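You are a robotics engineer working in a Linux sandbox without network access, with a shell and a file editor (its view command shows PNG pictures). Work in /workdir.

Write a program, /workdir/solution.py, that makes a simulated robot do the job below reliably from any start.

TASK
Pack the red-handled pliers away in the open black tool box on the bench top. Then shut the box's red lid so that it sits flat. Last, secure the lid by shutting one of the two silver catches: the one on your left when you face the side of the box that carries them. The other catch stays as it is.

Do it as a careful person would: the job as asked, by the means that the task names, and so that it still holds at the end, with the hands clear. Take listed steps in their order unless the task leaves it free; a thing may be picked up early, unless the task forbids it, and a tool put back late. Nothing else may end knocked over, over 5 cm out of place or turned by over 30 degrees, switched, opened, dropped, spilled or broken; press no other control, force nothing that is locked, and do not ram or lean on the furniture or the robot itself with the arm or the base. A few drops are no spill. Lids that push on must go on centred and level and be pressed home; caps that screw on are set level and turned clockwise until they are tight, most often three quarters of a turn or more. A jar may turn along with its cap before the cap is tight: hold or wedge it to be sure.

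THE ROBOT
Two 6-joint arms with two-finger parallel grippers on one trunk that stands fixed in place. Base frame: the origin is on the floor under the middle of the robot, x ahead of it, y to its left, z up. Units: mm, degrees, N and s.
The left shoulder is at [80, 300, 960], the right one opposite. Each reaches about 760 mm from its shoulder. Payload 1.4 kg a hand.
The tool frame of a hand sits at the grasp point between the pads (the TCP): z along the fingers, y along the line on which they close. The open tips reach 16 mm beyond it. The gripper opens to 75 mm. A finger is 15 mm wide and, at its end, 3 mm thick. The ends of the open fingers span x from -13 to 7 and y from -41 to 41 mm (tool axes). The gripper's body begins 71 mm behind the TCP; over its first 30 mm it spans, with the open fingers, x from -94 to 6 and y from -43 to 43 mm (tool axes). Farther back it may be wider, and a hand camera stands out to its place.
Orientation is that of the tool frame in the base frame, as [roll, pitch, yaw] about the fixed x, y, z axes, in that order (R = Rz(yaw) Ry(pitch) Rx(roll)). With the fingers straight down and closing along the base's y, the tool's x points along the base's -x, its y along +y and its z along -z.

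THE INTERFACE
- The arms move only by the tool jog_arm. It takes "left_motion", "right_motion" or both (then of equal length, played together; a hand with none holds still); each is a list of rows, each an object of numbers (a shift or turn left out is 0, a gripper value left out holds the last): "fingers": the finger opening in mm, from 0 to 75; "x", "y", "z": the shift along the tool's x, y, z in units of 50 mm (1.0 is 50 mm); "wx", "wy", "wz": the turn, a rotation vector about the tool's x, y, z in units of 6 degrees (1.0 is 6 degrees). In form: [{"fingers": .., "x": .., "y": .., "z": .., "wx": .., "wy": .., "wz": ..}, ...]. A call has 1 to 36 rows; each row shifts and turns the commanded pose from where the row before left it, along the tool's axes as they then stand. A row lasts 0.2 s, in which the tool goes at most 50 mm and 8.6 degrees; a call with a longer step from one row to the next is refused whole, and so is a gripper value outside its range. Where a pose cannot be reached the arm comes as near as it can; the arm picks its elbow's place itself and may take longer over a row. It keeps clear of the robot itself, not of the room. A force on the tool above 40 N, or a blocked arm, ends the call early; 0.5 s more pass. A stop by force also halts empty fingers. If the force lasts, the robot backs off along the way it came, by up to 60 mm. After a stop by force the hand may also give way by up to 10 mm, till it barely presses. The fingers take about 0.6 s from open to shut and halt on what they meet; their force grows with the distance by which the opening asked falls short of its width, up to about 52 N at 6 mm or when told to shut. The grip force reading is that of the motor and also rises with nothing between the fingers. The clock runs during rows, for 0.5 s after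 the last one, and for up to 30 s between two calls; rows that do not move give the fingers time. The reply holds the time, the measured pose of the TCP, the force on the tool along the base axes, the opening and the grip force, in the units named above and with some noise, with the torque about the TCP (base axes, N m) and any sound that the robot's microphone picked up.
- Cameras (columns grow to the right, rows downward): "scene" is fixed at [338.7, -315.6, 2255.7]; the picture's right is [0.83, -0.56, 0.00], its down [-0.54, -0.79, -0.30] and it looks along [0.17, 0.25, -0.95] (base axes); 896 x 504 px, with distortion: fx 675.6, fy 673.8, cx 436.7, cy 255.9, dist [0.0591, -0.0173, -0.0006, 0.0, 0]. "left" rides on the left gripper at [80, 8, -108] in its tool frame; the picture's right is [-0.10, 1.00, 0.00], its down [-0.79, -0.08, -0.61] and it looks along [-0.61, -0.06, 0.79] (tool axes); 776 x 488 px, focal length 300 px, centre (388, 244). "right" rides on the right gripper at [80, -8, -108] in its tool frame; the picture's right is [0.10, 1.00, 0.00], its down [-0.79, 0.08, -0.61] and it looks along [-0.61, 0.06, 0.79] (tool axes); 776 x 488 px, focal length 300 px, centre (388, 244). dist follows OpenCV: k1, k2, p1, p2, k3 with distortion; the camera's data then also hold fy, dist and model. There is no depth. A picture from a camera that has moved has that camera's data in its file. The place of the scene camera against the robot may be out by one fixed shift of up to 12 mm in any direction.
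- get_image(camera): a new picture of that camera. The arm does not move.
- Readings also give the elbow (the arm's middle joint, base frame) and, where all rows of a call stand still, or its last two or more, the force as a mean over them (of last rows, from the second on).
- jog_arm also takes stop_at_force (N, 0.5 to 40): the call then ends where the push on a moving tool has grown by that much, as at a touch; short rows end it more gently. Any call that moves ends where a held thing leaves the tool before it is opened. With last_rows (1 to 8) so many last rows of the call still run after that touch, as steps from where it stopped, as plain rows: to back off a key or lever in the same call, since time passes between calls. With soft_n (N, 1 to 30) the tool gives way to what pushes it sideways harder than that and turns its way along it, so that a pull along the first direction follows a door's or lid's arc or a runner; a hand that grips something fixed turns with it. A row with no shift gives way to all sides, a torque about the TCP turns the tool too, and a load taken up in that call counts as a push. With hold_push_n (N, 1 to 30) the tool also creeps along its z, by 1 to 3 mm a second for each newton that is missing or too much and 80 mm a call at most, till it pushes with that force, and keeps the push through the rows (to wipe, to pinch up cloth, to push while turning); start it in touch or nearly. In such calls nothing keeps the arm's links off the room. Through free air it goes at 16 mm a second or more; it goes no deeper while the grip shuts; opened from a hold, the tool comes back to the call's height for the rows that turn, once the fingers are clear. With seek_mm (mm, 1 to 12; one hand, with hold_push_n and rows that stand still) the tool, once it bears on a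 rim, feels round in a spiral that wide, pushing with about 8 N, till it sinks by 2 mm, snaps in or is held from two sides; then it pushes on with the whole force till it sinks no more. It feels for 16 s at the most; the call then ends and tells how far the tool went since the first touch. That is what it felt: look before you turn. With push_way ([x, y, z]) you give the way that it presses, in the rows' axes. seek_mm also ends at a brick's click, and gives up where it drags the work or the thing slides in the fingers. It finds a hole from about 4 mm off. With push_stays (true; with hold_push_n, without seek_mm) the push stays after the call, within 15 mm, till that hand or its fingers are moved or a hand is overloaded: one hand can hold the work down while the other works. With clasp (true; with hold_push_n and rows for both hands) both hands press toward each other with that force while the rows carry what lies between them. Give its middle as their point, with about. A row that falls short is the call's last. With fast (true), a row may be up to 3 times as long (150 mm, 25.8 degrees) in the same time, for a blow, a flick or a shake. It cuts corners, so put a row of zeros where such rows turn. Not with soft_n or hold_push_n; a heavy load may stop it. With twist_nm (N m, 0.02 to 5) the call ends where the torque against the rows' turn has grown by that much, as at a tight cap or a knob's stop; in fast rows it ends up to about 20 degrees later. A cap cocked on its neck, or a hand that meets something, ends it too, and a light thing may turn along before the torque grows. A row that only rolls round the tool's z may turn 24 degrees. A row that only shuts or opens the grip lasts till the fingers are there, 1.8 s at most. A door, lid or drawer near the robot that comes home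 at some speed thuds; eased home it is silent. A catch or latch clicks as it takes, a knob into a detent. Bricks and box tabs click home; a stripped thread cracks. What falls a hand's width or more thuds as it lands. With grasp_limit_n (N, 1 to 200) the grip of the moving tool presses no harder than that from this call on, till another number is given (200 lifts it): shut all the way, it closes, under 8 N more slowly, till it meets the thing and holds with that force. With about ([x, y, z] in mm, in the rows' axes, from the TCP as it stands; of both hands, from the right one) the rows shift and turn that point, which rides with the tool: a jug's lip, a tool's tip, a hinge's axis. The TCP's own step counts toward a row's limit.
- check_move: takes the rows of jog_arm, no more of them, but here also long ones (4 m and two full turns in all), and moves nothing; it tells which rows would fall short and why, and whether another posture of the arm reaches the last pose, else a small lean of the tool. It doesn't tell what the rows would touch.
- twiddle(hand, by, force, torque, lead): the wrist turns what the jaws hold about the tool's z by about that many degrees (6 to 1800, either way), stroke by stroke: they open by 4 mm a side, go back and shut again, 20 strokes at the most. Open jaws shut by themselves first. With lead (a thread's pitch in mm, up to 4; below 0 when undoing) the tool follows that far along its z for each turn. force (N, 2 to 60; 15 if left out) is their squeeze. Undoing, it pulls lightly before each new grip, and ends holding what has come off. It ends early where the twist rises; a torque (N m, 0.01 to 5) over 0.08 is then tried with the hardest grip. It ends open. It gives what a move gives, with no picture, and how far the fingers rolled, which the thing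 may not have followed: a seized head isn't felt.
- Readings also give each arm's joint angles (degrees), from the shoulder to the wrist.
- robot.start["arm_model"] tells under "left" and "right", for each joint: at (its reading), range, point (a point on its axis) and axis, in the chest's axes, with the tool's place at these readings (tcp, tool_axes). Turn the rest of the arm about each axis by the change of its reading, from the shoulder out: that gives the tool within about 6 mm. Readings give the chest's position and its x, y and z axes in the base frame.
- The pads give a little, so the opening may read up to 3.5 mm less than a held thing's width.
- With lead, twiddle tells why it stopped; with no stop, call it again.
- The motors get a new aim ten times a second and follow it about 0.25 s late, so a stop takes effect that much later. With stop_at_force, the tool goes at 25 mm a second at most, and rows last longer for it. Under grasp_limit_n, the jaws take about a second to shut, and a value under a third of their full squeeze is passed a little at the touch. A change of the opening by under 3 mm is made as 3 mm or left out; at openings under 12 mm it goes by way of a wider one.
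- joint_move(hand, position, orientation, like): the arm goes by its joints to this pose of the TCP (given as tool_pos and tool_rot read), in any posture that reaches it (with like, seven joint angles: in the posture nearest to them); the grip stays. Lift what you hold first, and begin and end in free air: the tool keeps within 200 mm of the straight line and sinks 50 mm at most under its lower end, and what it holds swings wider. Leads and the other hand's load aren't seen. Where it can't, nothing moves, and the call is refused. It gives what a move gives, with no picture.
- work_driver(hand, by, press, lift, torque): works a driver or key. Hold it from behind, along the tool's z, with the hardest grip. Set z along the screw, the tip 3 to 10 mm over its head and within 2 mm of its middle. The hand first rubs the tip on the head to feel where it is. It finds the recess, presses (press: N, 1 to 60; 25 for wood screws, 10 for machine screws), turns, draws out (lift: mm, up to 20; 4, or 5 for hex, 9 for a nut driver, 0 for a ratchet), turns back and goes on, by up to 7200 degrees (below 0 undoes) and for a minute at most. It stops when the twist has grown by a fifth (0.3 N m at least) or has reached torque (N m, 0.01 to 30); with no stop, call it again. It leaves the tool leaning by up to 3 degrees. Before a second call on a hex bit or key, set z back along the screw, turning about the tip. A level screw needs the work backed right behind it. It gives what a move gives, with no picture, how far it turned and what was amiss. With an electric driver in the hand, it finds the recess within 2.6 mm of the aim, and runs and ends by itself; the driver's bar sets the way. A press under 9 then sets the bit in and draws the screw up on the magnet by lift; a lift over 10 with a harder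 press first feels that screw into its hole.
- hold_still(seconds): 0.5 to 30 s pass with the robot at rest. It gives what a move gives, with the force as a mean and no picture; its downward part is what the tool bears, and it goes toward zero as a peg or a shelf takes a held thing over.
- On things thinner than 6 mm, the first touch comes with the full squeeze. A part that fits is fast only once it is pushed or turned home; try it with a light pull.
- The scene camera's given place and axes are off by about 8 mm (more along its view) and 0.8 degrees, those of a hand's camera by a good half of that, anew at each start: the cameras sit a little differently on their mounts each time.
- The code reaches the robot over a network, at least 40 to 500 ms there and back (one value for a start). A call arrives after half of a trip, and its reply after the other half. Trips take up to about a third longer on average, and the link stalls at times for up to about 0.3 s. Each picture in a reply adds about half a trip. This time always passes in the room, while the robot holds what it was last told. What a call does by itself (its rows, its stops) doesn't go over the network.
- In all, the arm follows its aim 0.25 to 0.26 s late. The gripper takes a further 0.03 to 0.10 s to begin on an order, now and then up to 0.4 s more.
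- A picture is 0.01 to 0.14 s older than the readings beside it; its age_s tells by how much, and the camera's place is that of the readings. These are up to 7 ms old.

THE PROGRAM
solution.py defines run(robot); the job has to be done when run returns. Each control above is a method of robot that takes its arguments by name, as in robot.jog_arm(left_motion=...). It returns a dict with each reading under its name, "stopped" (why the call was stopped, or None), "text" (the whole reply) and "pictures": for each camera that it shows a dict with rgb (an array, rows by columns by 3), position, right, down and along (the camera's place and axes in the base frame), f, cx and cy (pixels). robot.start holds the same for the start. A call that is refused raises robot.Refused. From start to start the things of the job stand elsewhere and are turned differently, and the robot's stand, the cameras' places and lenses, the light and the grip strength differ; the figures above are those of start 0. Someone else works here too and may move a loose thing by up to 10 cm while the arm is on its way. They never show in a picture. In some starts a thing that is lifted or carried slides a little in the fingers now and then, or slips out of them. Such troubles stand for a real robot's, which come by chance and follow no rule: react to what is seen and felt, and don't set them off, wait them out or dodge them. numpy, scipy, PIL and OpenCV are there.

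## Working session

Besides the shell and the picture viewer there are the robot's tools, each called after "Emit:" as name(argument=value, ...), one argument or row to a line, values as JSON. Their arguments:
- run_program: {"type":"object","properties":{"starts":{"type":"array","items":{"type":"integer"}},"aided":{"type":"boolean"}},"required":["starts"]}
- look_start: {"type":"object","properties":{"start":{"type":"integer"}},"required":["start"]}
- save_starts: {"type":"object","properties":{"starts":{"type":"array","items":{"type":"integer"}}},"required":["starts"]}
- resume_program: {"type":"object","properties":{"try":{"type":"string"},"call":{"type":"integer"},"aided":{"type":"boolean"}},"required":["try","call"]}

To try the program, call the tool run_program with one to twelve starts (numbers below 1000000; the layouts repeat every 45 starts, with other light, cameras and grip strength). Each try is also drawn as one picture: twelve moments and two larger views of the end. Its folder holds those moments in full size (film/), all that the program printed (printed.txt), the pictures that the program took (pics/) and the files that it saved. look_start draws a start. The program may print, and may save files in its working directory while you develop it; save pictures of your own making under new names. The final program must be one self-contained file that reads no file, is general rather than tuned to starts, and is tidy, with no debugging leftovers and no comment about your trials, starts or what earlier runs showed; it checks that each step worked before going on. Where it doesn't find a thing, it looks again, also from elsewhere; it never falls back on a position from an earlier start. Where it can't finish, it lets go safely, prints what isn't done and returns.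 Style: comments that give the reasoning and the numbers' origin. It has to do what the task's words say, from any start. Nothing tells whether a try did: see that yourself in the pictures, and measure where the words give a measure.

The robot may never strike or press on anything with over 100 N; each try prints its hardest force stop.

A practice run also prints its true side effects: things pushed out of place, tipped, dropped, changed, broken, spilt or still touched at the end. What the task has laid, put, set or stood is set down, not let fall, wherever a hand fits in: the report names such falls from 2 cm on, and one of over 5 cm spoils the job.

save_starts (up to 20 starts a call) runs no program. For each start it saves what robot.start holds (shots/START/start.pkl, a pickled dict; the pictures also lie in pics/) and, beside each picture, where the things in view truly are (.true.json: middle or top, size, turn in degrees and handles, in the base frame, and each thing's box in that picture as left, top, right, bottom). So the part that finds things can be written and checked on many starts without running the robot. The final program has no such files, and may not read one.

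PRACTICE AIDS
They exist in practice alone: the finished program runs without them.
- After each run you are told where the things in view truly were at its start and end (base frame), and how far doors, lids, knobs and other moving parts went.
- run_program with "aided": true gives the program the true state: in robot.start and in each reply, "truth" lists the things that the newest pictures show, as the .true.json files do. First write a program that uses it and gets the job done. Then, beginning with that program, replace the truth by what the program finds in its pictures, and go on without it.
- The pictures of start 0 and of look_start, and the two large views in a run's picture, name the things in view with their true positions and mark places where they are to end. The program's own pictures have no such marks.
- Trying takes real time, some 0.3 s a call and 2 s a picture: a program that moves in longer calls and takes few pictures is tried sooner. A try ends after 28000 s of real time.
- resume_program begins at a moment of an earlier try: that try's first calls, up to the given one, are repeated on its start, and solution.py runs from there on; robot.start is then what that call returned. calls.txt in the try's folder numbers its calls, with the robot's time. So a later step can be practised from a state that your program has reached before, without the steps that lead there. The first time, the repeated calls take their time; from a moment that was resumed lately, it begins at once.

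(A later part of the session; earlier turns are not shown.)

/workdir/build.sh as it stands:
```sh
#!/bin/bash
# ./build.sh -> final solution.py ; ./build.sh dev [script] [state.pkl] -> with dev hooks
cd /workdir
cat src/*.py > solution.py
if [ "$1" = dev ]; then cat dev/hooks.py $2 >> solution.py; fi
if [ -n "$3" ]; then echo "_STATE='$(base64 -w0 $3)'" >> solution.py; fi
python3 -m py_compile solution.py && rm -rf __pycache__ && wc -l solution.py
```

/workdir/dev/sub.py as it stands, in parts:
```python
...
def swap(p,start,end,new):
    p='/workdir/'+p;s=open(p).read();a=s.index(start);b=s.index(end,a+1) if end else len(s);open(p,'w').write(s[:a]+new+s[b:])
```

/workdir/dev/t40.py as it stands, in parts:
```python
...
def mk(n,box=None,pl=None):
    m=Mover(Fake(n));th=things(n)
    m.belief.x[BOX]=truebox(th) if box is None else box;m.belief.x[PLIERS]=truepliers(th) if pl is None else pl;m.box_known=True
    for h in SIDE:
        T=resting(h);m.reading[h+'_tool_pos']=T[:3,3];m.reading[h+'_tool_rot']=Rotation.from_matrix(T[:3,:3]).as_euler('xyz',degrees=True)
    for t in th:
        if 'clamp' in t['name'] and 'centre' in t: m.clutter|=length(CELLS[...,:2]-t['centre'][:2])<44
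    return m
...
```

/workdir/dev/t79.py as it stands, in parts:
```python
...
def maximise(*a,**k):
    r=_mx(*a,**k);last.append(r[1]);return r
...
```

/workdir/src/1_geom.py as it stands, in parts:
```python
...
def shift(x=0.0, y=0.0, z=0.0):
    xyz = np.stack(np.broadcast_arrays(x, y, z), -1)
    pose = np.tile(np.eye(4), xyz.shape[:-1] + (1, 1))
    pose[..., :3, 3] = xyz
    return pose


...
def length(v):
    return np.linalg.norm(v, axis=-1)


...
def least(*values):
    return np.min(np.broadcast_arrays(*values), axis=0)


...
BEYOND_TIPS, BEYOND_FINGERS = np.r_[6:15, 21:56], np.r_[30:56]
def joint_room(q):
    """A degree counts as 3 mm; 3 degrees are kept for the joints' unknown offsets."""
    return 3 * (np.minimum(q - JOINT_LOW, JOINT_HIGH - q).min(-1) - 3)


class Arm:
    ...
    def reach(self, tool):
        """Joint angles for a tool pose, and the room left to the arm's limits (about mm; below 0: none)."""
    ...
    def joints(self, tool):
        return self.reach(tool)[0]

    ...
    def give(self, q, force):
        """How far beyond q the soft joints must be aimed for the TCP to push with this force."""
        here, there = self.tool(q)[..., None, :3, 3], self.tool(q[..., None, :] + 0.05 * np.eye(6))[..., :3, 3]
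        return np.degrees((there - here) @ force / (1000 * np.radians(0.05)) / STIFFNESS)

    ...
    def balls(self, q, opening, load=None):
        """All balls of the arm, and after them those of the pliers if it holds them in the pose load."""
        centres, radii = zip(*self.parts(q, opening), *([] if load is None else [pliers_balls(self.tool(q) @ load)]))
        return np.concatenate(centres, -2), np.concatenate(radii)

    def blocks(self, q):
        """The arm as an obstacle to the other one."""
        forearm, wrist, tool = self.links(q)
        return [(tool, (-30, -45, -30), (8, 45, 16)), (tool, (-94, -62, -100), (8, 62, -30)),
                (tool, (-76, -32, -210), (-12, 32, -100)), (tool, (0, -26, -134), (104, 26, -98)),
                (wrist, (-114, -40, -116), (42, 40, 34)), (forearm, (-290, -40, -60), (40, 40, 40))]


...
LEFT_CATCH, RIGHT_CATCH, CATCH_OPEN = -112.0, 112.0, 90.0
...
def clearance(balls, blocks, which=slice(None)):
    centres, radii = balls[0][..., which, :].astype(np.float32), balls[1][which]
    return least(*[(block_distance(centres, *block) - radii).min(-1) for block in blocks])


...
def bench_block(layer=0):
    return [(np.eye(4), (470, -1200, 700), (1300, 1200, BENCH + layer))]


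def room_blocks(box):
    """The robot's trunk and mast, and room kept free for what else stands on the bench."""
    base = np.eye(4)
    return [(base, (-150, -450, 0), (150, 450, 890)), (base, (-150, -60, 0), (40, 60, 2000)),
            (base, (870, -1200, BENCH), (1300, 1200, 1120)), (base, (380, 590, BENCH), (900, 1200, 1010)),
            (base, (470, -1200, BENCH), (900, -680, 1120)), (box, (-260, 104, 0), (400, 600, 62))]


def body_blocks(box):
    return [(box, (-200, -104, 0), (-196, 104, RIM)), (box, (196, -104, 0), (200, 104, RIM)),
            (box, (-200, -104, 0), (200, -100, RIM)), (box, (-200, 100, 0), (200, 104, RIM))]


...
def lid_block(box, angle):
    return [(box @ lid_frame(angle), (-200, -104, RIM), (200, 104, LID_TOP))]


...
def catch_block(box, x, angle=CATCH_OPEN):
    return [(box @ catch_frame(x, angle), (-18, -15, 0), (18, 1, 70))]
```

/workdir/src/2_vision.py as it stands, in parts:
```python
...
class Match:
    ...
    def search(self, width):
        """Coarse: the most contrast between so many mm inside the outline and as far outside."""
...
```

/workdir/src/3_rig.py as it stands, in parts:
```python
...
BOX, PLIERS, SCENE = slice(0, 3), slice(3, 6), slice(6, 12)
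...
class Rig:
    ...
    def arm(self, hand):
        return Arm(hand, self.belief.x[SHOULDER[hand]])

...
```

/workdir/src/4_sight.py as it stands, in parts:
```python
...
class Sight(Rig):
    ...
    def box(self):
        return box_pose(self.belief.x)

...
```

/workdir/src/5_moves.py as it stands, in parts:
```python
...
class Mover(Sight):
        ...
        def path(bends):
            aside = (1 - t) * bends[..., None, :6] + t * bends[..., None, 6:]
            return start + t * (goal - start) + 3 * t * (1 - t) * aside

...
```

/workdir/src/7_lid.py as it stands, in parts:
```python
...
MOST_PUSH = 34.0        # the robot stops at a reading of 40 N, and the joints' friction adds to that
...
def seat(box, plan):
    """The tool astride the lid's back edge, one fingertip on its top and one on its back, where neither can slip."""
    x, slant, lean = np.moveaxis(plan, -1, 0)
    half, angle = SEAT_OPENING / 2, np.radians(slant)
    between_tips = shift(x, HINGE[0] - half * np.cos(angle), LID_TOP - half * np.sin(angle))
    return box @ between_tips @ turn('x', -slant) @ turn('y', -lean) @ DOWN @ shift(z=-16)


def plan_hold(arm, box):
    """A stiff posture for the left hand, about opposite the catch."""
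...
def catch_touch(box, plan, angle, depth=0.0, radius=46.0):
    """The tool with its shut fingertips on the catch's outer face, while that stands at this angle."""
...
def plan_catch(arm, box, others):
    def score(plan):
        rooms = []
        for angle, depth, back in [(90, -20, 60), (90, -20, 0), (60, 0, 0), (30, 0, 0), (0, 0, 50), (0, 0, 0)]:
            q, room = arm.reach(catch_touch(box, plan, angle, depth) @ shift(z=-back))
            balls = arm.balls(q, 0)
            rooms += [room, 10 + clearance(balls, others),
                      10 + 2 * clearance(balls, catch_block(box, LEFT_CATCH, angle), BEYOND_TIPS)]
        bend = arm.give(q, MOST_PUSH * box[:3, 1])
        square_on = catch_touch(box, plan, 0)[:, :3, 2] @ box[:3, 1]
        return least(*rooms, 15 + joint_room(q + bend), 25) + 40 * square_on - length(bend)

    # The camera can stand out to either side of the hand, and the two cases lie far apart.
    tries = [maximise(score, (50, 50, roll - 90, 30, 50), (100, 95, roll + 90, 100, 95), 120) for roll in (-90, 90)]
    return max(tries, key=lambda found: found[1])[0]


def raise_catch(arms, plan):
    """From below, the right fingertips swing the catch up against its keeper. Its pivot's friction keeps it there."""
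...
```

```bash
cd /workdir && cat > dev/t80.py <<'EOF'
__name__='x';exec(open('/workdir/dev/t40.py').read())
def detail(arm,box,named,plan):
    out={}
    for angle,depth,back in [(90,-20,60),(90,-20,0),(60,0,0),(30,0,0),(0,0,50),(0,0,0)]:
        q,room=arm.reach(catch_touch(box,plan,angle,depth)@shift(z=-back));b=arm.balls(q,0)
        vals={'reach':room,'own':clearance(b,catch_block(box,LEFT_CATCH,angle),BEYOND_TIPS),**{k:clearance(b,v) for k,v in named.items()}}
        for k,v in vals.items():
            if k not in out or v<out[k][0]: out[k]=(float(v),angle,back)
    sq=catch_touch(box,plan,0)[:3,2]@box[:3,1]
    return ' '.join('%s %.0f@%d/%d'%(k,*v) for k,v in out.items() if v[0]<12)+' square %.2f bend %.1f'%(sq,length(arm.give(q,MOST_PUSH*box[:3,1])))
if len(sys.argv)>1:
 x=float(sys.argv[1])
 for y in (-45,10,70,130):
  for yaw in (15,20,25,30):
    m=mk(0,box=(x,y,yaw));box=m.box;L,R=m.arm('left'),m.arm('right')
    q=L.joints(seat(box,plan_hold(L,box)))
    named=dict(bench=bench_block(20),room=room_blocks(box),box=body_blocks(box)+lid_block(box,0),rc=catch_block(box,RIGHT_CATCH),left=L.blocks(q))
    pc=plan_catch(R,box,sum(named.values(),[]))
    print(x,y,yaw,pc.round().astype(int),detail(R,box,named,pc),flush=True)
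EOF
(timeout 550 python3 dev/t80.py 690 > /tmp/a.txt 2>&1 &  timeout 550 python3 dev/t80.py 725 > /tmp/b.txt 2>&1; wait); cat /tmp/a.txt /tmp/b.txt
```

```text
690.0 -45 15 [50 74 90 55 75] own 4@90/0 bench 8@90/0 square 0.79 bend 20.3
690.0 -45 20 [  50   53 -179   54   69] reach 8@0/50 own -2@90/0 bench 1@90/0 square 0.75 bend 19.5
690.0 -45 25 [ 50  66 -42  48  94] reach -40@90/60 own 1@90/0 square 0.74 bend 27.2
690.0 -45 30 [  50   62 -106   50   75] reach -162@90/60 own 11@90/0 bench 6@90/0 box 11@0/0 square 0.75 bend 19.8
690.0 10 15 [50 74 71 54 95] own 6@90/0 bench 12@90/0 square 0.80 bend 18.7
690.0 10 20 [50 74 86 52 76] own 5@90/0 bench 9@90/0 square 0.77 bend 21.4
690.0 10 25 [50 87 73 51 95] reach -2@0/50 own 12@60/0 bench -13@90/0 square 0.78 bend 19.4
690.0 10 30 [ 50  77 -53  52  95] reach -85@90/60 own 8@90/0 bench -1@90/0 square 0.79 bend 22.4
690.0 70 15 [52 75 70 65 82] own 6@90/0 bench 11@90/0 square 0.90 bend 17.3
690.0 70 20 [50 74 70 54 95] own 6@90/0 bench 12@90/0 square 0.81 bend 18.9
690.0 70 25 [50 79 75 48 87] reach 12@90/0 own 8@60/0 bench 2@90/0 square 0.74 bend 21.9
690.0 70 30 [ 50  84 -65  43  70] reach 9@90/60 own 8@60/0 bench -3@90/0 box 0@0/0 square 0.64 bend 33.8
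690.0 130 15 [58 75 70 68 95] own 5@90/0 bench 11@90/0 square 0.93 bend 15.3
690.0 130 20 [51 74 70 63 95] own 6@90/0 bench 12@90/0 square 0.89 bend 16.9
690.0 130 25 [50 78 72 54 95] own 9@90/0 bench 4@90/0 square 0.81 bend 19.6
690.0 130 30 [ 50  70 -49  38  95] own 4@90/0 bench 9@90/0 box 9@0/0 square 0.61 bend 33.5
725.0 -45 15 [50 74 88 50 79] own 5@90/0 bench 7@90/0 square 0.75 bend 21.6
725.0 -45 20 [ 50  69 -40  46  63] own 1@90/0 bench 3@90/0 square 0.64 bend 34.1
725.0 -45 25 [ 50  79 -60  52  93] reach -104@90/60 own 9@90/0 bench 3@90/0 square 0.79 bend 25.1
725.0 -45 30 [ 50  62 -95  50  82] reach -283@90/60 box 2@0/0 square 0.76 bend 20.3
725.0 10 15 [51 72 64 55 95] own 5@90/0 bench 10@90/0 square 0.82 bend 18.8
725.0 10 20 [50 83 73 54 94] reach 12@0/50 own 11@60/0 bench -5@90/0 square 0.81 bend 19.1
725.0 10 25 [ 50  85 -66  42  69] reach 7@90/60 own 8@60/0 bench -4@90/0 box -1@0/0 square 0.62 bend 34.0
725.0 10 30 [ 50  75 -82  52  95] reach -172@90/60 bench -9@0/50 square 0.79 bend 25.7
725.0 70 15 [50 74 70 61 89] own 6@90/0 bench 12@90/0 square 0.88 bend 17.4
725.0 70 20 [50 79 72 55 95] own 9@90/0 bench 3@90/0 square 0.82 bend 19.3
725.0 70 25 [ 50  71 -51  45  67] own 4@90/0 bench 9@90/0 box 9@0/0 square 0.65 bend 34.2
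725.0 70 30 [ 50  84 -65  33  92] reach 9@90/60 own 11@60/0 bench -3@90/0 box -3@0/0 square 0.55 bend 35.1
725.0 130 15 [51 74 70 63 92] own 6@90/0 bench 12@90/0 square 0.89 bend 17.2
725.0 130 20 [ 55  75 -62  48  90] own 7@90/0 square 0.75 bend 31.7
725.0 130 25 [ 53  73 -57  50  68] own 6@90/0 bench 11@90/0 box 12@0/0 square 0.71 bend 33.3
725.0 130 30 [ 50  80 -69  44  70] own 7@60/0 bench 3@90/0 box 4@0/0 square 0.66 bend 34.1
```

```bash
cd /workdir && sed -e "s/^def detail/s_=open('\/workdir\/src\/7_lid.py').read();exec(s_[s_.index('def plan_catch'):s_.index('def raise_catch')].replace('(50, 50, roll - 90, 30, 50)','(15, 50, roll - 90, 15, 50)').replace(', 120)',', 160)'))\ndef detail/" dev/t80.py > dev/t81.py && (timeout 550 python3 dev/t81.py 690 > /tmp/a.txt 2>&1 &  timeout 550 python3 dev/t81.py 725 > /tmp/b.txt 2>&1; wait); cat /tmp/a.txt /tmp/b.txt
```

```text
690.0 -45 15 [ 15  61 105  55  75] own 6@60/0 square 0.79 bend 19.0
690.0 -45 20 [ 15  60 108  47  73] own 6@60/0 square 0.71 bend 21.6
690.0 -45 25 [ 18  59 109  40  72] own 6@90/0 bench 11@90/0 square 0.61 bend 24.1
690.0 -45 30 [ 15  59 109  32  71] own 6@90/0 box 12@90/0 square 0.50 bend 26.9
690.0 10 15 [15 66 97 60 78] own 6@90/0 square 0.84 bend 17.9
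690.0 10 20 [ 15  61 105  53  76] own 6@90/0 square 0.77 bend 20.1
690.0 10 25 [29 65 99 44 74] own 6@60/0 bench 12@90/0 square 0.67 bend 23.6
690.0 10 30 [ 18  60 108  36  72] own 6@90/0 bench 12@90/0 square 0.56 bend 25.8
690.0 70 15 [38 71 83 61 95] own 7@90/0 square 0.88 bend 16.5
690.0 70 20 [19 67 96 57 81] own 6@90/0 square 0.83 bend 18.6
690.0 70 25 [ 15  64 100  49  78] own 6@90/0 square 0.73 bend 21.8
690.0 70 30 [17 65 99 40 76] own 6@90/0 square 0.62 bend 25.1
690.0 130 15 [15 70 91 67 91] own 7@90/0 square 0.92 bend 15.5
690.0 130 20 [15 70 90 61 89] own 7@90/0 square 0.87 bend 17.3
690.0 130 25 [15 71 84 54 95] own 7@90/0 square 0.80 bend 19.8
690.0 130 30 [15 70 90 42 95] own 7@90/0 square 0.66 bend 24.3
725.0 -45 15 [ 15  60 108  52  77] own 6@60/0 bench 12@90/0 square 0.76 bend 20.2
725.0 -45 20 [ 15  60 107  44  74] own 6@90/0 bench 12@90/0 square 0.66 bend 23.4
725.0 -45 25 [16 66 96 33 73] own 6@90/0 square 0.53 bend 27.5
725.0 -45 30 [15 67 95 24 73] own 7@90/0 square 0.38 bend 30.4
725.0 10 15 [15 67 95 57 80] own 7@90/0 square 0.82 bend 19.0
725.0 10 20 [ 15  60 107  48  78] own 6@90/0 square 0.73 bend 21.6
725.0 10 25 [ 15  60 108  39  76] own 6@90/0 square 0.61 bend 25.1
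725.0 10 30 [15 70 91 28 76] own 7@90/0 square 0.46 bend 29.3
725.0 70 15 [15 70 90 61 86] own 7@90/0 square 0.87 bend 17.3
725.0 70 20 [37 71 85 53 95] own 7@90/0 square 0.79 bend 20.2
725.0 70 25 [15 70 90 42 83] own 7@90/0 square 0.66 bend 24.4
725.0 70 30 [15 69 92 33 82] own 7@90/0 square 0.54 bend 27.5
725.0 130 15 [15 70 90 62 90] own 7@90/0 square 0.88 bend 17.4
725.0 130 20 [15 70 90 53 90] own 7@90/0 square 0.80 bend 20.3
725.0 130 25 [15 69 92 44 92] own 7@90/0 square 0.69 bend 23.8
725.0 130 30 [15 69 91 34 90] own 7@90/0 square 0.56 bend 27.4
```

```bash
cd /workdir; for d in old/*/; do grep -h -A1 "maximise(score, (.*roll" $d/7_lid.py 2>/dev/null | head -1 | sed "s|^|$d|"; done; ls old
```

```text
old/src_035/    tries = [maximise(score, (50, 50, roll - 90, 30, 50), (100, 95, roll + 90, 100, 95), 120) for roll in (-90, 90)]
old/src_037/    tries = [maximise(score, (50, 50, roll - 90, 30, 50), (100, 95, roll + 90, 100, 95), 120) for roll in (-90, 90)]
old/src_038/    tries = [maximise(score, (50, 50, roll - 90, 30, 50), (100, 95, roll + 90, 100, 95), 120) for roll in (-90, 90)]
old/src_042/    tries = [maximise(score, (50, 50, roll - 90, 30, 50), (100, 95, roll + 90, 100, 95), 120) for roll in (-90, 90)]
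old/src_048/    tries = [maximise(score, (50, 50, roll - 90, 30, 50), (100, 95, roll + 90, 100, 95), 120) for roll in (-90, 90)]
old/src_050/    tries = [maximise(score, (50, 50, roll - 90, 30, 50), (100, 95, roll + 90, 100, 95), 120) for roll in (-90, 90)]
old/src_055/    tries = [maximise(score, (50, 50, roll - 90, 30, 50), (100, 95, roll + 90, 100, 95), 120) for roll in (-90, 90)]
old/src_059/    tries = [maximise(score, (50, 50, roll - 90, 30, 50), (100, 95, roll + 90, 100, 95), 120) for roll in (-90, 90)]
hooks_037.py
src_035
src_037
src_038
src_042
src_048
src_050
src_055
src_059
```

```bash
cd /workdir && cat > /tmp/e.py <<'EOF'
import sys;sys.path.insert(0,'/workdir/dev');from sub import *
f='src/7_lid.py'
sub(f,"""        return least(*rooms, 15 + joint_room(q + bend), 25) + 40 * square_on - length(bend)
""","""        sidelong = np.maximum(50 - plan[:, 0], 0)       # coming in along the box's side saves reach, where that lacks
        return least(*rooms, 15 + joint_room(q + bend), 25) + 40 * square_on - length(bend) - 0.1 * sidelong
""")
sub(f,"(50, 50, roll - 90, 30, 50), (100, 95, roll + 90, 100, 95), 120)","(15, 50, roll - 90, 20, 50), (100, 95, roll + 90, 100, 95), 160)")
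EOF
python3 /tmp/e.py; cat > dev/t82.py <<'EOF'
import sys;args=sys.argv[1:];sys.argv=sys.argv[:1]
exec(open('/workdir/dev/t80.py').read())
new=plan_catch;s_=open('/workdir/old/src_059/7_lid.py').read();exec(s_[s_.index('def plan_catch'):s_.index('def raise_catch')]);old=plan_catch
for n in args:
    m=mk(int(n)) if ',' not in n else mk(0,box=eval(n));box=m.box;L,R=m.arm('left'),m.arm('right')
    q=L.joints(seat(box,plan_hold(L,box)))
    named=dict(bench=bench_block(20),room=room_blocks(box),box=body_blocks(box)+lid_block(box,0),rc=catch_block(box,RIGHT_CATCH),left=L.blocks(q))
    out=[]
    for f in (old,new):
        pc=f(R,box,sum(named.values(),[]));out.append(str(pc.round().astype(int))+' '+detail(R,box,named,pc))
    print(n,m.belief.x[BOX].astype(int),' | '.join(out),flush=True)
EOF
(timeout 550 python3 dev/t82.py $(seq 0 14) 725,-45,20 690,10,25 > /tmp/a.txt 2>&1 &  timeout 550 python3 dev/t82.py $(seq 15 29) 725,70,25 690,-45,30 > /tmp/b.txt 2>&1; wait); cat /tmp/a.txt /tmp/b.txt | sed -e 's/@[0-9/]*//g' -e 's/  */ /g'
```

```text
0 [677 -30 4] [71 73 72 69 79] own 7 square 0.92 bend 15.7 | [72 73 70 68 80] own 7 square 0.91 bend 15.8
1 [708 163 2] [79 72 72 80 92] own 7 square 0.99 bend 13.7 | [78 73 70 80 89] own 7 square 0.98 bend 13.7
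2 [691 -43 9] [53 75 70 55 95] own 6 bench 11 square 0.81 bend 17.9 | [39 71 91 63 77] own 5 bench 11 square 0.87 bend 17.3
3 [668 122 -11] [76 80 43 83 93] own 7 square 0.99 bend 10.2 | [ 56 76 -65 100 92] own 8 square 0.98 bend 10.1
4 [660 -19 0] [77 73 68 67 93] own 7 square 0.92 bend 12.8 | [79 72 73 74 79] own 7 square 0.94 bend 13.6
5 [675 58 -18] [72 84 28 84 95] own 8 square 0.99 bend 9.3 | [76 84 27 84 94] own 8 square 0.99 bend 9.4
6 [720 81 -5] [78 72 70 81 87] own 7 square 0.99 bend 12.6 | [77 73 69 81 88] own 7 square 0.99 bend 12.7
7 [716 65 -9] [78 73 70 79 90] own 7 square 0.98 bend 11.8 | [79 72 71 80 91] own 7 square 0.99 bend 11.9
8 [696 152 1] [80 72 73 81 88] own 7 square 0.99 bend 13.3 | [78 72 70 82 88] own 7 square 0.99 bend 13.5
9 [667 70 7] [75 73 69 71 84] own 7 square 0.94 bend 13.9 | [51 75 64 70 89] own 7 square 0.94 bend 13.7
10 [710 127 0] [78 72 70 84 84] own 7 square 0.99 bend 13.5 | [78 73 70 81 89] own 7 square 0.99 bend 13.3
11 [685 46 0] [79 72 72 76 95] own 7 square 0.97 bend 12.4 | [78 72 70 76 86] own 7 square 0.97 bend 12.6
12 [684 144 0] [78 73 70 82 88] own 7 square 0.99 bend 13.1 | [77 73 69 81 93] own 7 square 0.99 bend 12.8
13 [651 187 -1] [73 74 62 79 92] own 7 square 0.98 bend 11.5 | [72 75 60 80 92] own 7 square 0.99 bend 11.6
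14 [723 64 1] [76 73 70 76 86] own 7 square 0.97 bend 13.7 | [46 73 70 77 84] own 6 square 0.97 bend 13.8
725,-45,20 [725 -45 20] [ 50 69 -40 46 63] own 1 bench 3 square 0.64 bend 34.1 | [30 66 97 42 74] own 6 square 0.65 bend 24.4
690,10,25 [690 10 25] [50 87 73 51 95] reach -2 own 12 bench -13 square 0.78 bend 19.4 | [35 69 93 44 73] own 6 square 0.66 bend 24.2
15 [710 -2 0] [76 73 69 71 95] own 7 square 0.94 bend 13.3 | [67 74 70 72 94] own 6 square 0.95 bend 13.2
16 [675 -14 -26] [65 82 44 82 94] own 8 square 0.99 bend 8.4 | [67 79 49 81 95] own 8 square 0.98 bend 8.2
17 [694 159 -17] [76 81 38 83 94] own 8 square 0.99 bend 9.4 | [76 81 39 83 95] own 8 square 0.99 bend 9.2
18 [680 65 -30] [61 82 49 81 95] own 8 square 0.98 bend 7.1 | [72 80 50 81 95] own 8 square 0.98 bend 7.1
19 [682 130 21] [50 74 70 61 95] own 6 square 0.87 bend 17.3 | [44 73 74 60 93] own 6 square 0.86 bend 17.5
20 [690 -35 18] [50 74 71 37 95] own 6 bench 12 square 0.61 bend 24.8 | [ 23 61 107 52 75] own 5 bench 11 square 0.76 bend 20.0
21 [680 99 21] [50 74 70 58 95] own 6 bench 12 square 0.85 bend 17.7 | [45 73 72 58 95] own 6 square 0.84 bend 17.9
22 [707 193 17] [50 74 70 58 87] own 6 bench 12 square 0.85 bend 19.1 | [47 73 69 60 93] own 6 square 0.86 bend 18.4
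23 [678 -34 -3] [76 73 67 70 92] own 7 square 0.94 bend 12.2 | [79 72 72 76 80] own 7 square 0.95 bend 12.9
24 [684 -37 4] [69 72 86 71 78] own 5 bench 11 square 0.93 bend 15.1 | [44 73 79 70 78] own 6 bench 12 square 0.92 bend 15.8
25 [701 95 20] [50 74 70 59 95] own 6 bench 12 square 0.85 bend 18.0 | [46 73 72 58 95] own 6 square 0.85 bend 18.1
26 [682 4 -16] [78 82 35 83 94] own 8 square 0.99 bend 10.0 | [74 83 33 83 94] own 8 square 0.99 bend 9.9
27 [685 169 -8] [71 75 60 80 92] own 7 square 0.98 bend 11.0 | [72 74 61 82 92] own 7 square 0.99 bend 11.2
28 [713 10 13] [51 73 67 57 95] own 5 bench 12 square 0.84 bend 17.7 | [44 73 74 56 95] own 6 square 0.82 bend 18.3
29 [705 46 -30] [77 81 39 83 95] own 8 square 0.99 bend 7.7 | [77 83 34 84 95] own 8 square 0.99 bend 7.8
725,70,25 [725 70 25] [ 50 71 -51 45 67] own 4 bench 9 box 9 square 0.65 bend 34.2 | [35 71 88 42 95] own 7 square 0.66 bend 24.3
690,-45,30 [690 -45 30] [ 50 62 -106 50 75] reach -162 own 11 bench 6 box 11 square 0.75 bend 19.8 | [ 17 60 109 32 70] own 6 bench 12 square 0.50 bend 26.8
```

```bash
cd /workdir && cat > /tmp/e.py <<'EOF'
import sys;sys.path.insert(0,'/workdir/dev');from sub import *
f='src/7_lid.py'
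swap(f,"    # The camera can stand out to either side","    return max(tries, key=lambda found: found[1])[0]\n\n\ndef raise_catch","""    # The camera can stand out to either side of the hand, and the cases lie too far apart for one search.
    tries = [maximise(score, (heading, 50, roll - 90, 30, 50), (heading + 50, 95, roll + 90, 100, 95), 120)
             for heading, roll in ((50, -90), (50, 90), (15, 90))]
""")
sub(f,"# coming in along the box's side saves reach, where that lacks","# to come in along the box's side is only for want of reach")
EOF
python3 /tmp/e.py; (timeout 550 python3 dev/t82.py $(seq 0 14) 725,-45,20 690,10,25 > /tmp/a.txt 2>&1 &  timeout 550 python3 dev/t82.py $(seq 15 29) 725,70,25 690,-45,30 > /tmp/b.txt 2>&1; wait); cat /tmp/a.txt /tmp/b.txt | sed -e 's/@[0-9/]*//g' -e 's/  */ /g' | awk -F'|' '{a=$1; sub(/^[^]]*\] /,"",a); gsub(/ /,"",a); b=$2; gsub(/ /,"",b); if(a!=b) print}'; awk 'length>120{print FILENAME": "FNR": "length}' src/*.py
```

```text
2 [691 -43 9] [53 75 70 55 95] own 6 bench 11 square 0.81 bend 17.9 | [41 72 90 61 78] own 5 bench 11 square 0.86 bend 17.7
725,-45,20 [725 -45 20] [ 50 69 -40 46 63] own 1 bench 3 square 0.64 bend 34.1 | [ 16 60 108 43 74] own 6 bench 12 square 0.66 bend 23.5
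690,10,25 [690 10 25] [50 87 73 51 95] reach -2 own 12 bench -13 square 0.78 bend 19.4 | [ 20 62 104 44 74] own 6 bench 11 square 0.67 bend 23.2
16 [675 -14 -26] [65 82 44 82 94] own 8 square 0.99 bend 8.4 | [65 81 44 82 95] own 8 square 0.99 bend 8.3
19 [682 130 21] [50 74 70 61 95] own 6 square 0.87 bend 17.3 | [47 73 70 60 95] own 6 square 0.87 bend 17.5
20 [690 -35 18] [50 74 71 37 95] own 6 bench 12 square 0.61 bend 24.8 | [ 26 62 106 52 75] own 5 bench 10 square 0.76 bend 20.0
21 [680 99 21] [50 74 70 58 95] own 6 bench 12 square 0.85 bend 17.7 | [47 73 71 58 95] own 6 square 0.84 bend 17.9
22 [707 193 17] [50 74 70 58 87] own 6 bench 12 square 0.85 bend 19.1 | [38 71 83 59 92] own 7 square 0.86 bend 18.4
28 [713 10 13] [51 73 67 57 95] own 5 bench 12 square 0.84 bend 17.7 | [43 73 74 55 95] own 6 square 0.82 bend 18.4
725,70,25 [725 70 25] [ 50 71 -51 45 67] own 4 bench 9 box 9 square 0.65 bend 34.2 | [37 72 79 43 95] own 6 square 0.68 bend 23.8
690,-45,30 [690 -45 30] [ 50 62 -106 50 75] reach -162 own 11 bench 6 box 11 square 0.75 bend 19.8 | [ 19 59 111 32 71] own 5 bench 11 square 0.51 bend 26.5
```

```bash
cd /workdir && ls && diff -r src old/src_059; ./build.sh dev && python3 dev/sim.py 7 20 2>&1 | tail -30
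```

```text
build.sh
dev
ev.sh
lg.sh
old
pics
pl.sh
runs
sh2.sh
shots
show.sh
solution.py
src
start0
summ.py
summ2.py
diff -r src/7_lid.py old/src_059/7_lid.py
163,164c163
<         sidelong = np.maximum(50 - plan[:, 0], 0)       # to come in along the box's side is only for want of reach
<         return least(*rooms, 15 + joint_room(q + bend), 25) + 40 * square_on - length(bend) - 0.1 * sidelong
---
>         return least(*rooms, 15 + joint_room(q + bend), 25) + 40 * square_on - length(bend)
166,168c165,166
<     # The camera can stand out to either side of the hand, and the cases lie too far apart for one search.
<     tries = [maximise(score, (heading, 50, roll - 90, 30, 50), (heading + 50, 95, roll + 90, 100, 95), 120)
<              for heading, roll in ((50, -90), (50, 90), (15, 90))]
---
>     # The camera can stand out to either side of the hand, and the two cases lie far apart.
>     tries = [maximise(score, (50, 50, roll - 90, 30, 50), (100, 95, roll + 90, 100, 95), 120) for roll in (-90, 90)]
1997 solution.py
7 dry ok 28.2
20 dry ok 27.7
log hash 9c7f9f482c969eb86dab9bbd7320074e
```

Emit:
run_program(
  starts=[110,112,182,163,111,199,200],
  aided=true,
)

```text
start 110: the program ran to its end; ended at 279 s after 104 calls; force stops 0; side effects: none; picture: runs/060_start110/film.png
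truly, at the start (base frame, mm): pliers middle [660.0, -310.0, 868.0], turned 19.0 degrees; tool box top [691.0, -36.0, 863.0], turned 18.0 degrees; tool box lid middle [637.0, 131.0, 1078.0], turned to 105.0 degrees (shut 0.0, open 105.0); tool box left catch middle [628.0, -206.0, 939.0], turned to 90.0 degrees (shut 0.0, open 90.0); rubber mallet middle [650.0, 350.0, 889.0], turned -80.0 degrees; tool box middle [691.0, -36.0, 921.0], turned 18.0 degrees; oily hose clamp middle [680.0, -576.0, 866.0], turned 0.0 degrees; vice screw bar middle [465.0, 700.0, 906.0], turned to -0.0 degrees (shut 0.0, open 200.0); vice jaw middle [540.0, 700.0, 930.0], slid to -0.0 (shut 0.0, open 80.0)
truly, at the end (base frame, mm): tool box lid middle [690.0, -38.0, 1026.0], turned to -0.0 degrees (shut 0.0, open 105.0); tool box left catch middle [618.0, -182.0, 986.0], turned to 0.0 degrees (shut 0.0, open 90.0); rubber mallet middle [650.0, 350.0, 889.0], turned -80.0 degrees; vice screw bar middle [465.0, 700.0, 906.0], turned to -0.0 degrees (shut 0.0, open 200.0)
truly, parts that move: tool box lid turns from 0 (shut) to 105 (open) degrees: 105 at the start, -0 to 105 on the way, -0 at the end; tool box left catch turns from 0 (shut) to 90 (open) degrees: 90 at the start, -0 to 90 on the way, 0 at the end; vice screw bar turns from 0 (shut) to 200 (open) degrees: -0 at the start, -0 to -0 on the way, -0 at the end; vice jaw slides from 0 (shut) to 80 (open) mm: -0 at the start, -0 to -0 on the way, -0 at the end; tool box right catch turns from 0 (shut) to 90 (open) degrees: 90 at the start, 90 to 90 on the way, 90 at the end

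start 112: the program ran to its end; ended at 311 s after 124 calls; force stops 0; side effects: none; picture: runs/060_start112/film.png
truly, at the start (base frame, mm): pliers middle [670.0, -185.0, 868.0], turned -127.0 degrees; tool box top [707.0, 194.0, 863.0], turned 18.0 degrees; tool box lid middle [654.0, 361.0, 1078.0], turned to 105.0 degrees (shut 0.0, open 105.0); tool box left catch middle [643.0, 24.0, 939.0], turned to 90.0 degrees (shut 0.0, open 90.0); oily hose clamp middle [680.0, -376.0, 866.0], turned 0.0 degrees; oily hose clamp middle [680.0, -506.0, 866.0], turned 0.0 degrees; rubber mallet middle [650.0, 550.0, 889.0], turned -80.0 degrees; greasy bearing middle [600.0, -650.0, 866.0], turned 0.0 degrees; tool box middle [707.0, 194.0, 921.0], turned 18.0 degrees
truly, at the end (base frame, mm): tool box lid middle [708.0, 191.0, 1026.0], turned to -0.0 degrees (shut 0.0, open 105.0); tool box left catch middle [636.0, 46.0, 986.0], turned to 0.0 degrees (shut 0.0, open 90.0); rubber mallet middle [650.0, 550.0, 889.0], turned -80.0 degrees
truly, parts that move: tool box lid turns from 0 (shut) to 105 (open) degrees: 105 at the start, -0 to 105 on the way, -0 at the end; tool box left catch turns from 0 (shut) to 90 (open) degrees: 90 at the start, -0 to 90 on the way, 0 at the end; tool box right catch turns from 0 (shut) to 90 (open) degrees: 90 at the start, 90 to 90 on the way, 90 at the end

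start 182: the program ran to its end; ended at 276 s after 114 calls; force stops 0; side effects: none; picture: runs/060_start182/film.png
truly, at the start (base frame, mm): pliers middle [691.0, -287.0, 868.0], turned -6.0 degrees; tool box top [692.0, -43.0, 863.0], turned 10.0 degrees; tool box lid middle [663.0, 130.0, 1078.0], turned to 105.0 degrees (shut 0.0, open 105.0); tool box left catch middle [605.0, -203.0, 939.0], turned to 90.0 degrees (shut 0.0, open 90.0); rubber mallet middle [650.0, 350.0, 889.0], turned -80.0 degrees; tool box middle [692.0, -43.0, 921.0], turned 10.0 degrees; oily hose clamp middle [680.0, -576.0, 866.0], turned 0.0 degrees; vice screw bar middle [465.0, 700.0, 906.0], turned to -0.0 degrees (shut 0.0, open 200.0); vice jaw middle [540.0, 700.0, 930.0], slid to -0.0 (shut 0.0, open 80.0)
truly, at the end (base frame, mm): tool box lid middle [693.0, -47.0, 1026.0], turned to -0.0 degrees (shut 0.0, open 105.0); tool box left catch middle [602.0, -181.0, 986.0], turned to 0.0 degrees (shut 0.0, open 90.0); rubber mallet middle [650.0, 350.0, 889.0], turned -80.0 degrees; vice screw bar middle [465.0, 700.0, 906.0], turned to -0.0 degrees (shut 0.0, open 200.0)
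truly, parts that move: tool box lid turns from 0 (shut) to 105 (open) degrees: 105 at the start, -0 to 105 on the way, -0 at the end; tool box left catch turns from 0 (shut) to 90 (open) degrees: 90 at the start, -0 to 90 on the way, 0 at the end; vice screw bar turns from 0 (shut) to 200 (open) degrees: -0 at the start, -0 to -0 on the way, -0 at the end; vice jaw slides from 0 (shut) to 80 (open) mm: -0 at the start, -0 to -0 on the way, -0 at the end; tool box right catch turns from 0 (shut) to 90 (open) degrees: 90 at the start, 90 to 90 on the way, 90 at the end

start 163: the program ran to its end; ended at 303 s after 104 calls; force stops 0; side effects: none; picture: runs/060_start163/film.png
truly, at the start (base frame, mm): pliers middle [624.0, -259.0, 868.0], turned 47.0 degrees; tool box top [714.0, 10.0, 863.0], turned 14.0 degrees; tool box lid middle [672.0, 180.0, 1078.0], turned to 105.0 degrees (shut 0.0, open 105.0); tool box left catch middle [640.0, -156.0, 939.0], turned to 90.0 degrees (shut 0.0, open 90.0); rubber mallet middle [650.0, 450.0, 889.0], turned -80.0 degrees; oily hose clamp middle [680.0, -476.0, 866.0], turned 0.0 degrees; oily hose clamp middle [680.0, -606.0, 866.0], turned 0.0 degrees; tool box middle [714.0, 10.0, 921.0], turned 14.0 degrees
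truly, at the end (base frame, mm): tool box lid middle [715.0, 6.0, 1026.0], turned to -0.0 degrees (shut 0.0, open 105.0); tool box left catch middle [635.0, -134.0, 986.0], turned to 0.0 degrees (shut 0.0, open 90.0); rubber mallet middle [650.0, 450.0, 889.0], turned -80.0 degrees
truly, parts that move: tool box lid turns from 0 (shut) to 105 (open) degrees: 105 at the start, -0 to 105 on the way, -0 at the end; tool box left catch turns from 0 (shut) to 90 (open) degrees: 90 at the start, -0 to 90 on the way, 0 at the end; tool box right catch turns from 0 (shut) to 90 (open) degrees: 90 at the start, 90 to 90 on the way, 90 at the end

start 111: the program ran to its end; ended at 286 s after 122 calls; force stops 0; side effects: none; picture: runs/060_start111/film.png
truly, at the start (base frame, mm): pliers middle [693.0, -345.0, 868.0], turned -146.0 degrees; tool box top [680.0, 99.0, 863.0], turned 21.0 degrees; tool box lid middle [617.0, 263.0, 1078.0], turned to 105.0 degrees (shut 0.0, open 105.0); tool box left catch middle [626.0, -74.0, 939.0], turned to 90.0 degrees (shut 0.0, open 90.0); oily hose clamp middle [680.0, -476.0, 866.0], turned 0.0 degrees; rubber mallet middle [650.0, 450.0, 889.0], turned -80.0 degrees; oily hose clamp middle [680.0, -606.0, 866.0], turned 0.0 degrees; tool box middle [680.0, 99.0, 921.0], turned 21.0 degrees
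truly, at the end (base frame, mm): tool box lid middle [681.0, 96.0, 1026.0], turned to -0.0 degrees (shut 0.0, open 105.0); tool box left catch middle [617.0, -52.0, 986.0], turned to 0.0 degrees (shut 0.0, open 90.0); rubber mallet middle [650.0, 450.0, 889.0], turned -80.0 degrees
truly, parts that move: tool box lid turns from 0 (shut) to 105 (open) degrees: 105 at the start, -0 to 105 on the way, -0 at the end; tool box left catch turns from 0 (shut) to 90 (open) degrees: 90 at the start, -0 to 90 on the way, 0 at the end; tool box right catch turns from 0 (shut) to 90 (open) degrees: 90 at the start, 90 to 90 on the way, 90 at the end; ultrasonic bath timer knob turns from 0 (shut) to 270 (open) degrees: 0 at the start, 0 to 0 on the way, 0 at the end; spray bottle trigger turns from 0 (shut) to 20 (open) degrees: -0 at the start, -0 to -0 on the way, -0 at the end

start 199: the program ran to its end; ended at 331 s after 132 calls; force stops 0; side effects: none; picture: runs/060_start199/film.png
truly, at the start (base frame, mm): pliers middle [759.0, -187.0, 868.0], turned 122.0 degrees; tool box top [682.0, 131.0, 863.0], turned 22.0 degrees; tool box lid middle [617.0, 294.0, 1078.0], turned to 105.0 degrees (shut 0.0, open 105.0); tool box left catch middle [630.0, -43.0, 939.0], turned to 90.0 degrees (shut 0.0, open 90.0); oily hose clamp middle [630.0, -376.0, 866.0], turned 0.0 degrees; oily hose clamp middle [630.0, -506.0, 866.0], turned 0.0 degrees; rubber mallet middle [600.0, 550.0, 889.0], turned -80.0 degrees; tool box middle [682.0, 131.0, 921.0], turned 22.0 degrees
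truly, at the end (base frame, mm): tool box lid middle [684.0, 126.0, 1026.0], turned to -0.0 degrees (shut 0.0, open 105.0); tool box left catch middle [624.0, -24.0, 986.0], turned to 0.0 degrees (shut 0.0, open 90.0); rubber mallet middle [600.0, 550.0, 889.0], turned -80.0 degrees; oily hose clamp middle [630.0, -376.0, 866.0], turned 0.0 degrees; oily hose clamp middle [630.0, -506.0, 866.0], turned 0.0 degrees; greasy bearing middle [550.0, -650.0, 866.0], turned 0.0 degrees
truly, parts that move: tool box lid turns from 0 (shut) to 105 (open) degrees: 105 at the start, -0 to 105 on the way, -0 at the end; tool box left catch turns from 0 (shut) to 90 (open) degrees: 90 at the start, -0 to 90 on the way, 0 at the end; tool box right catch turns from 0 (shut) to 90 (open) degrees: 90 at the start, 90 to 90 on the way, 90 at the end; ultrasonic bath timer knob turns from 0 (shut) to 270 (open) degrees: 0 at the start, 0 to 0 on the way, 0 at the end; ultrasonic bath power button slides from 0 (shut) to 2 (open) mm: -0 at the start, -0 to -0 on the way, -0 at the end

start 200: the program ran to its end; ended at 390 s after 136 calls; force stops 0; side effects: none; picture: runs/060_start200/film.png
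truly, at the start (base frame, mm): pliers middle [660.0, -310.0, 868.0], turned 19.0 degrees; tool box top [691.0, -36.0, 863.0], turned 18.0 degrees; tool box lid middle [637.0, 131.0, 1078.0], turned to 105.0 degrees (shut 0.0, open 105.0); tool box left catch middle [628.0, -206.0, 939.0], turned to 90.0 degrees (shut 0.0, open 90.0); rubber mallet middle [650.0, 350.0, 889.0], turned -80.0 degrees; oily hose clamp middle [680.0, -576.0, 866.0], turned 0.0 degrees; tool box middle [691.0, -36.0, 921.0], turned 18.0 degrees
truly, at the end (base frame, mm): tool box lid middle [691.0, -39.0, 1026.0], turned to -0.0 degrees (shut 0.0, open 105.0); tool box left catch middle [620.0, -184.0, 986.0], turned to 0.0 degrees (shut 0.0, open 90.0); rubber mallet middle [650.0, 350.0, 889.0], turned -80.0 degrees
truly, parts that move: tool box lid turns from 0 (shut) to 105 (open) degrees: 105 at the start, -0 to 105 on the way, -0 at the end; tool box left catch turns from 0 (shut) to 90 (open) degrees: 90 at the start, -0 to 90 on the way, 0 at the end; tool box right catch turns from 0 (shut) to 90 (open) degrees: 90 at the start, 90 to 90 on the way, 90 at the end
```

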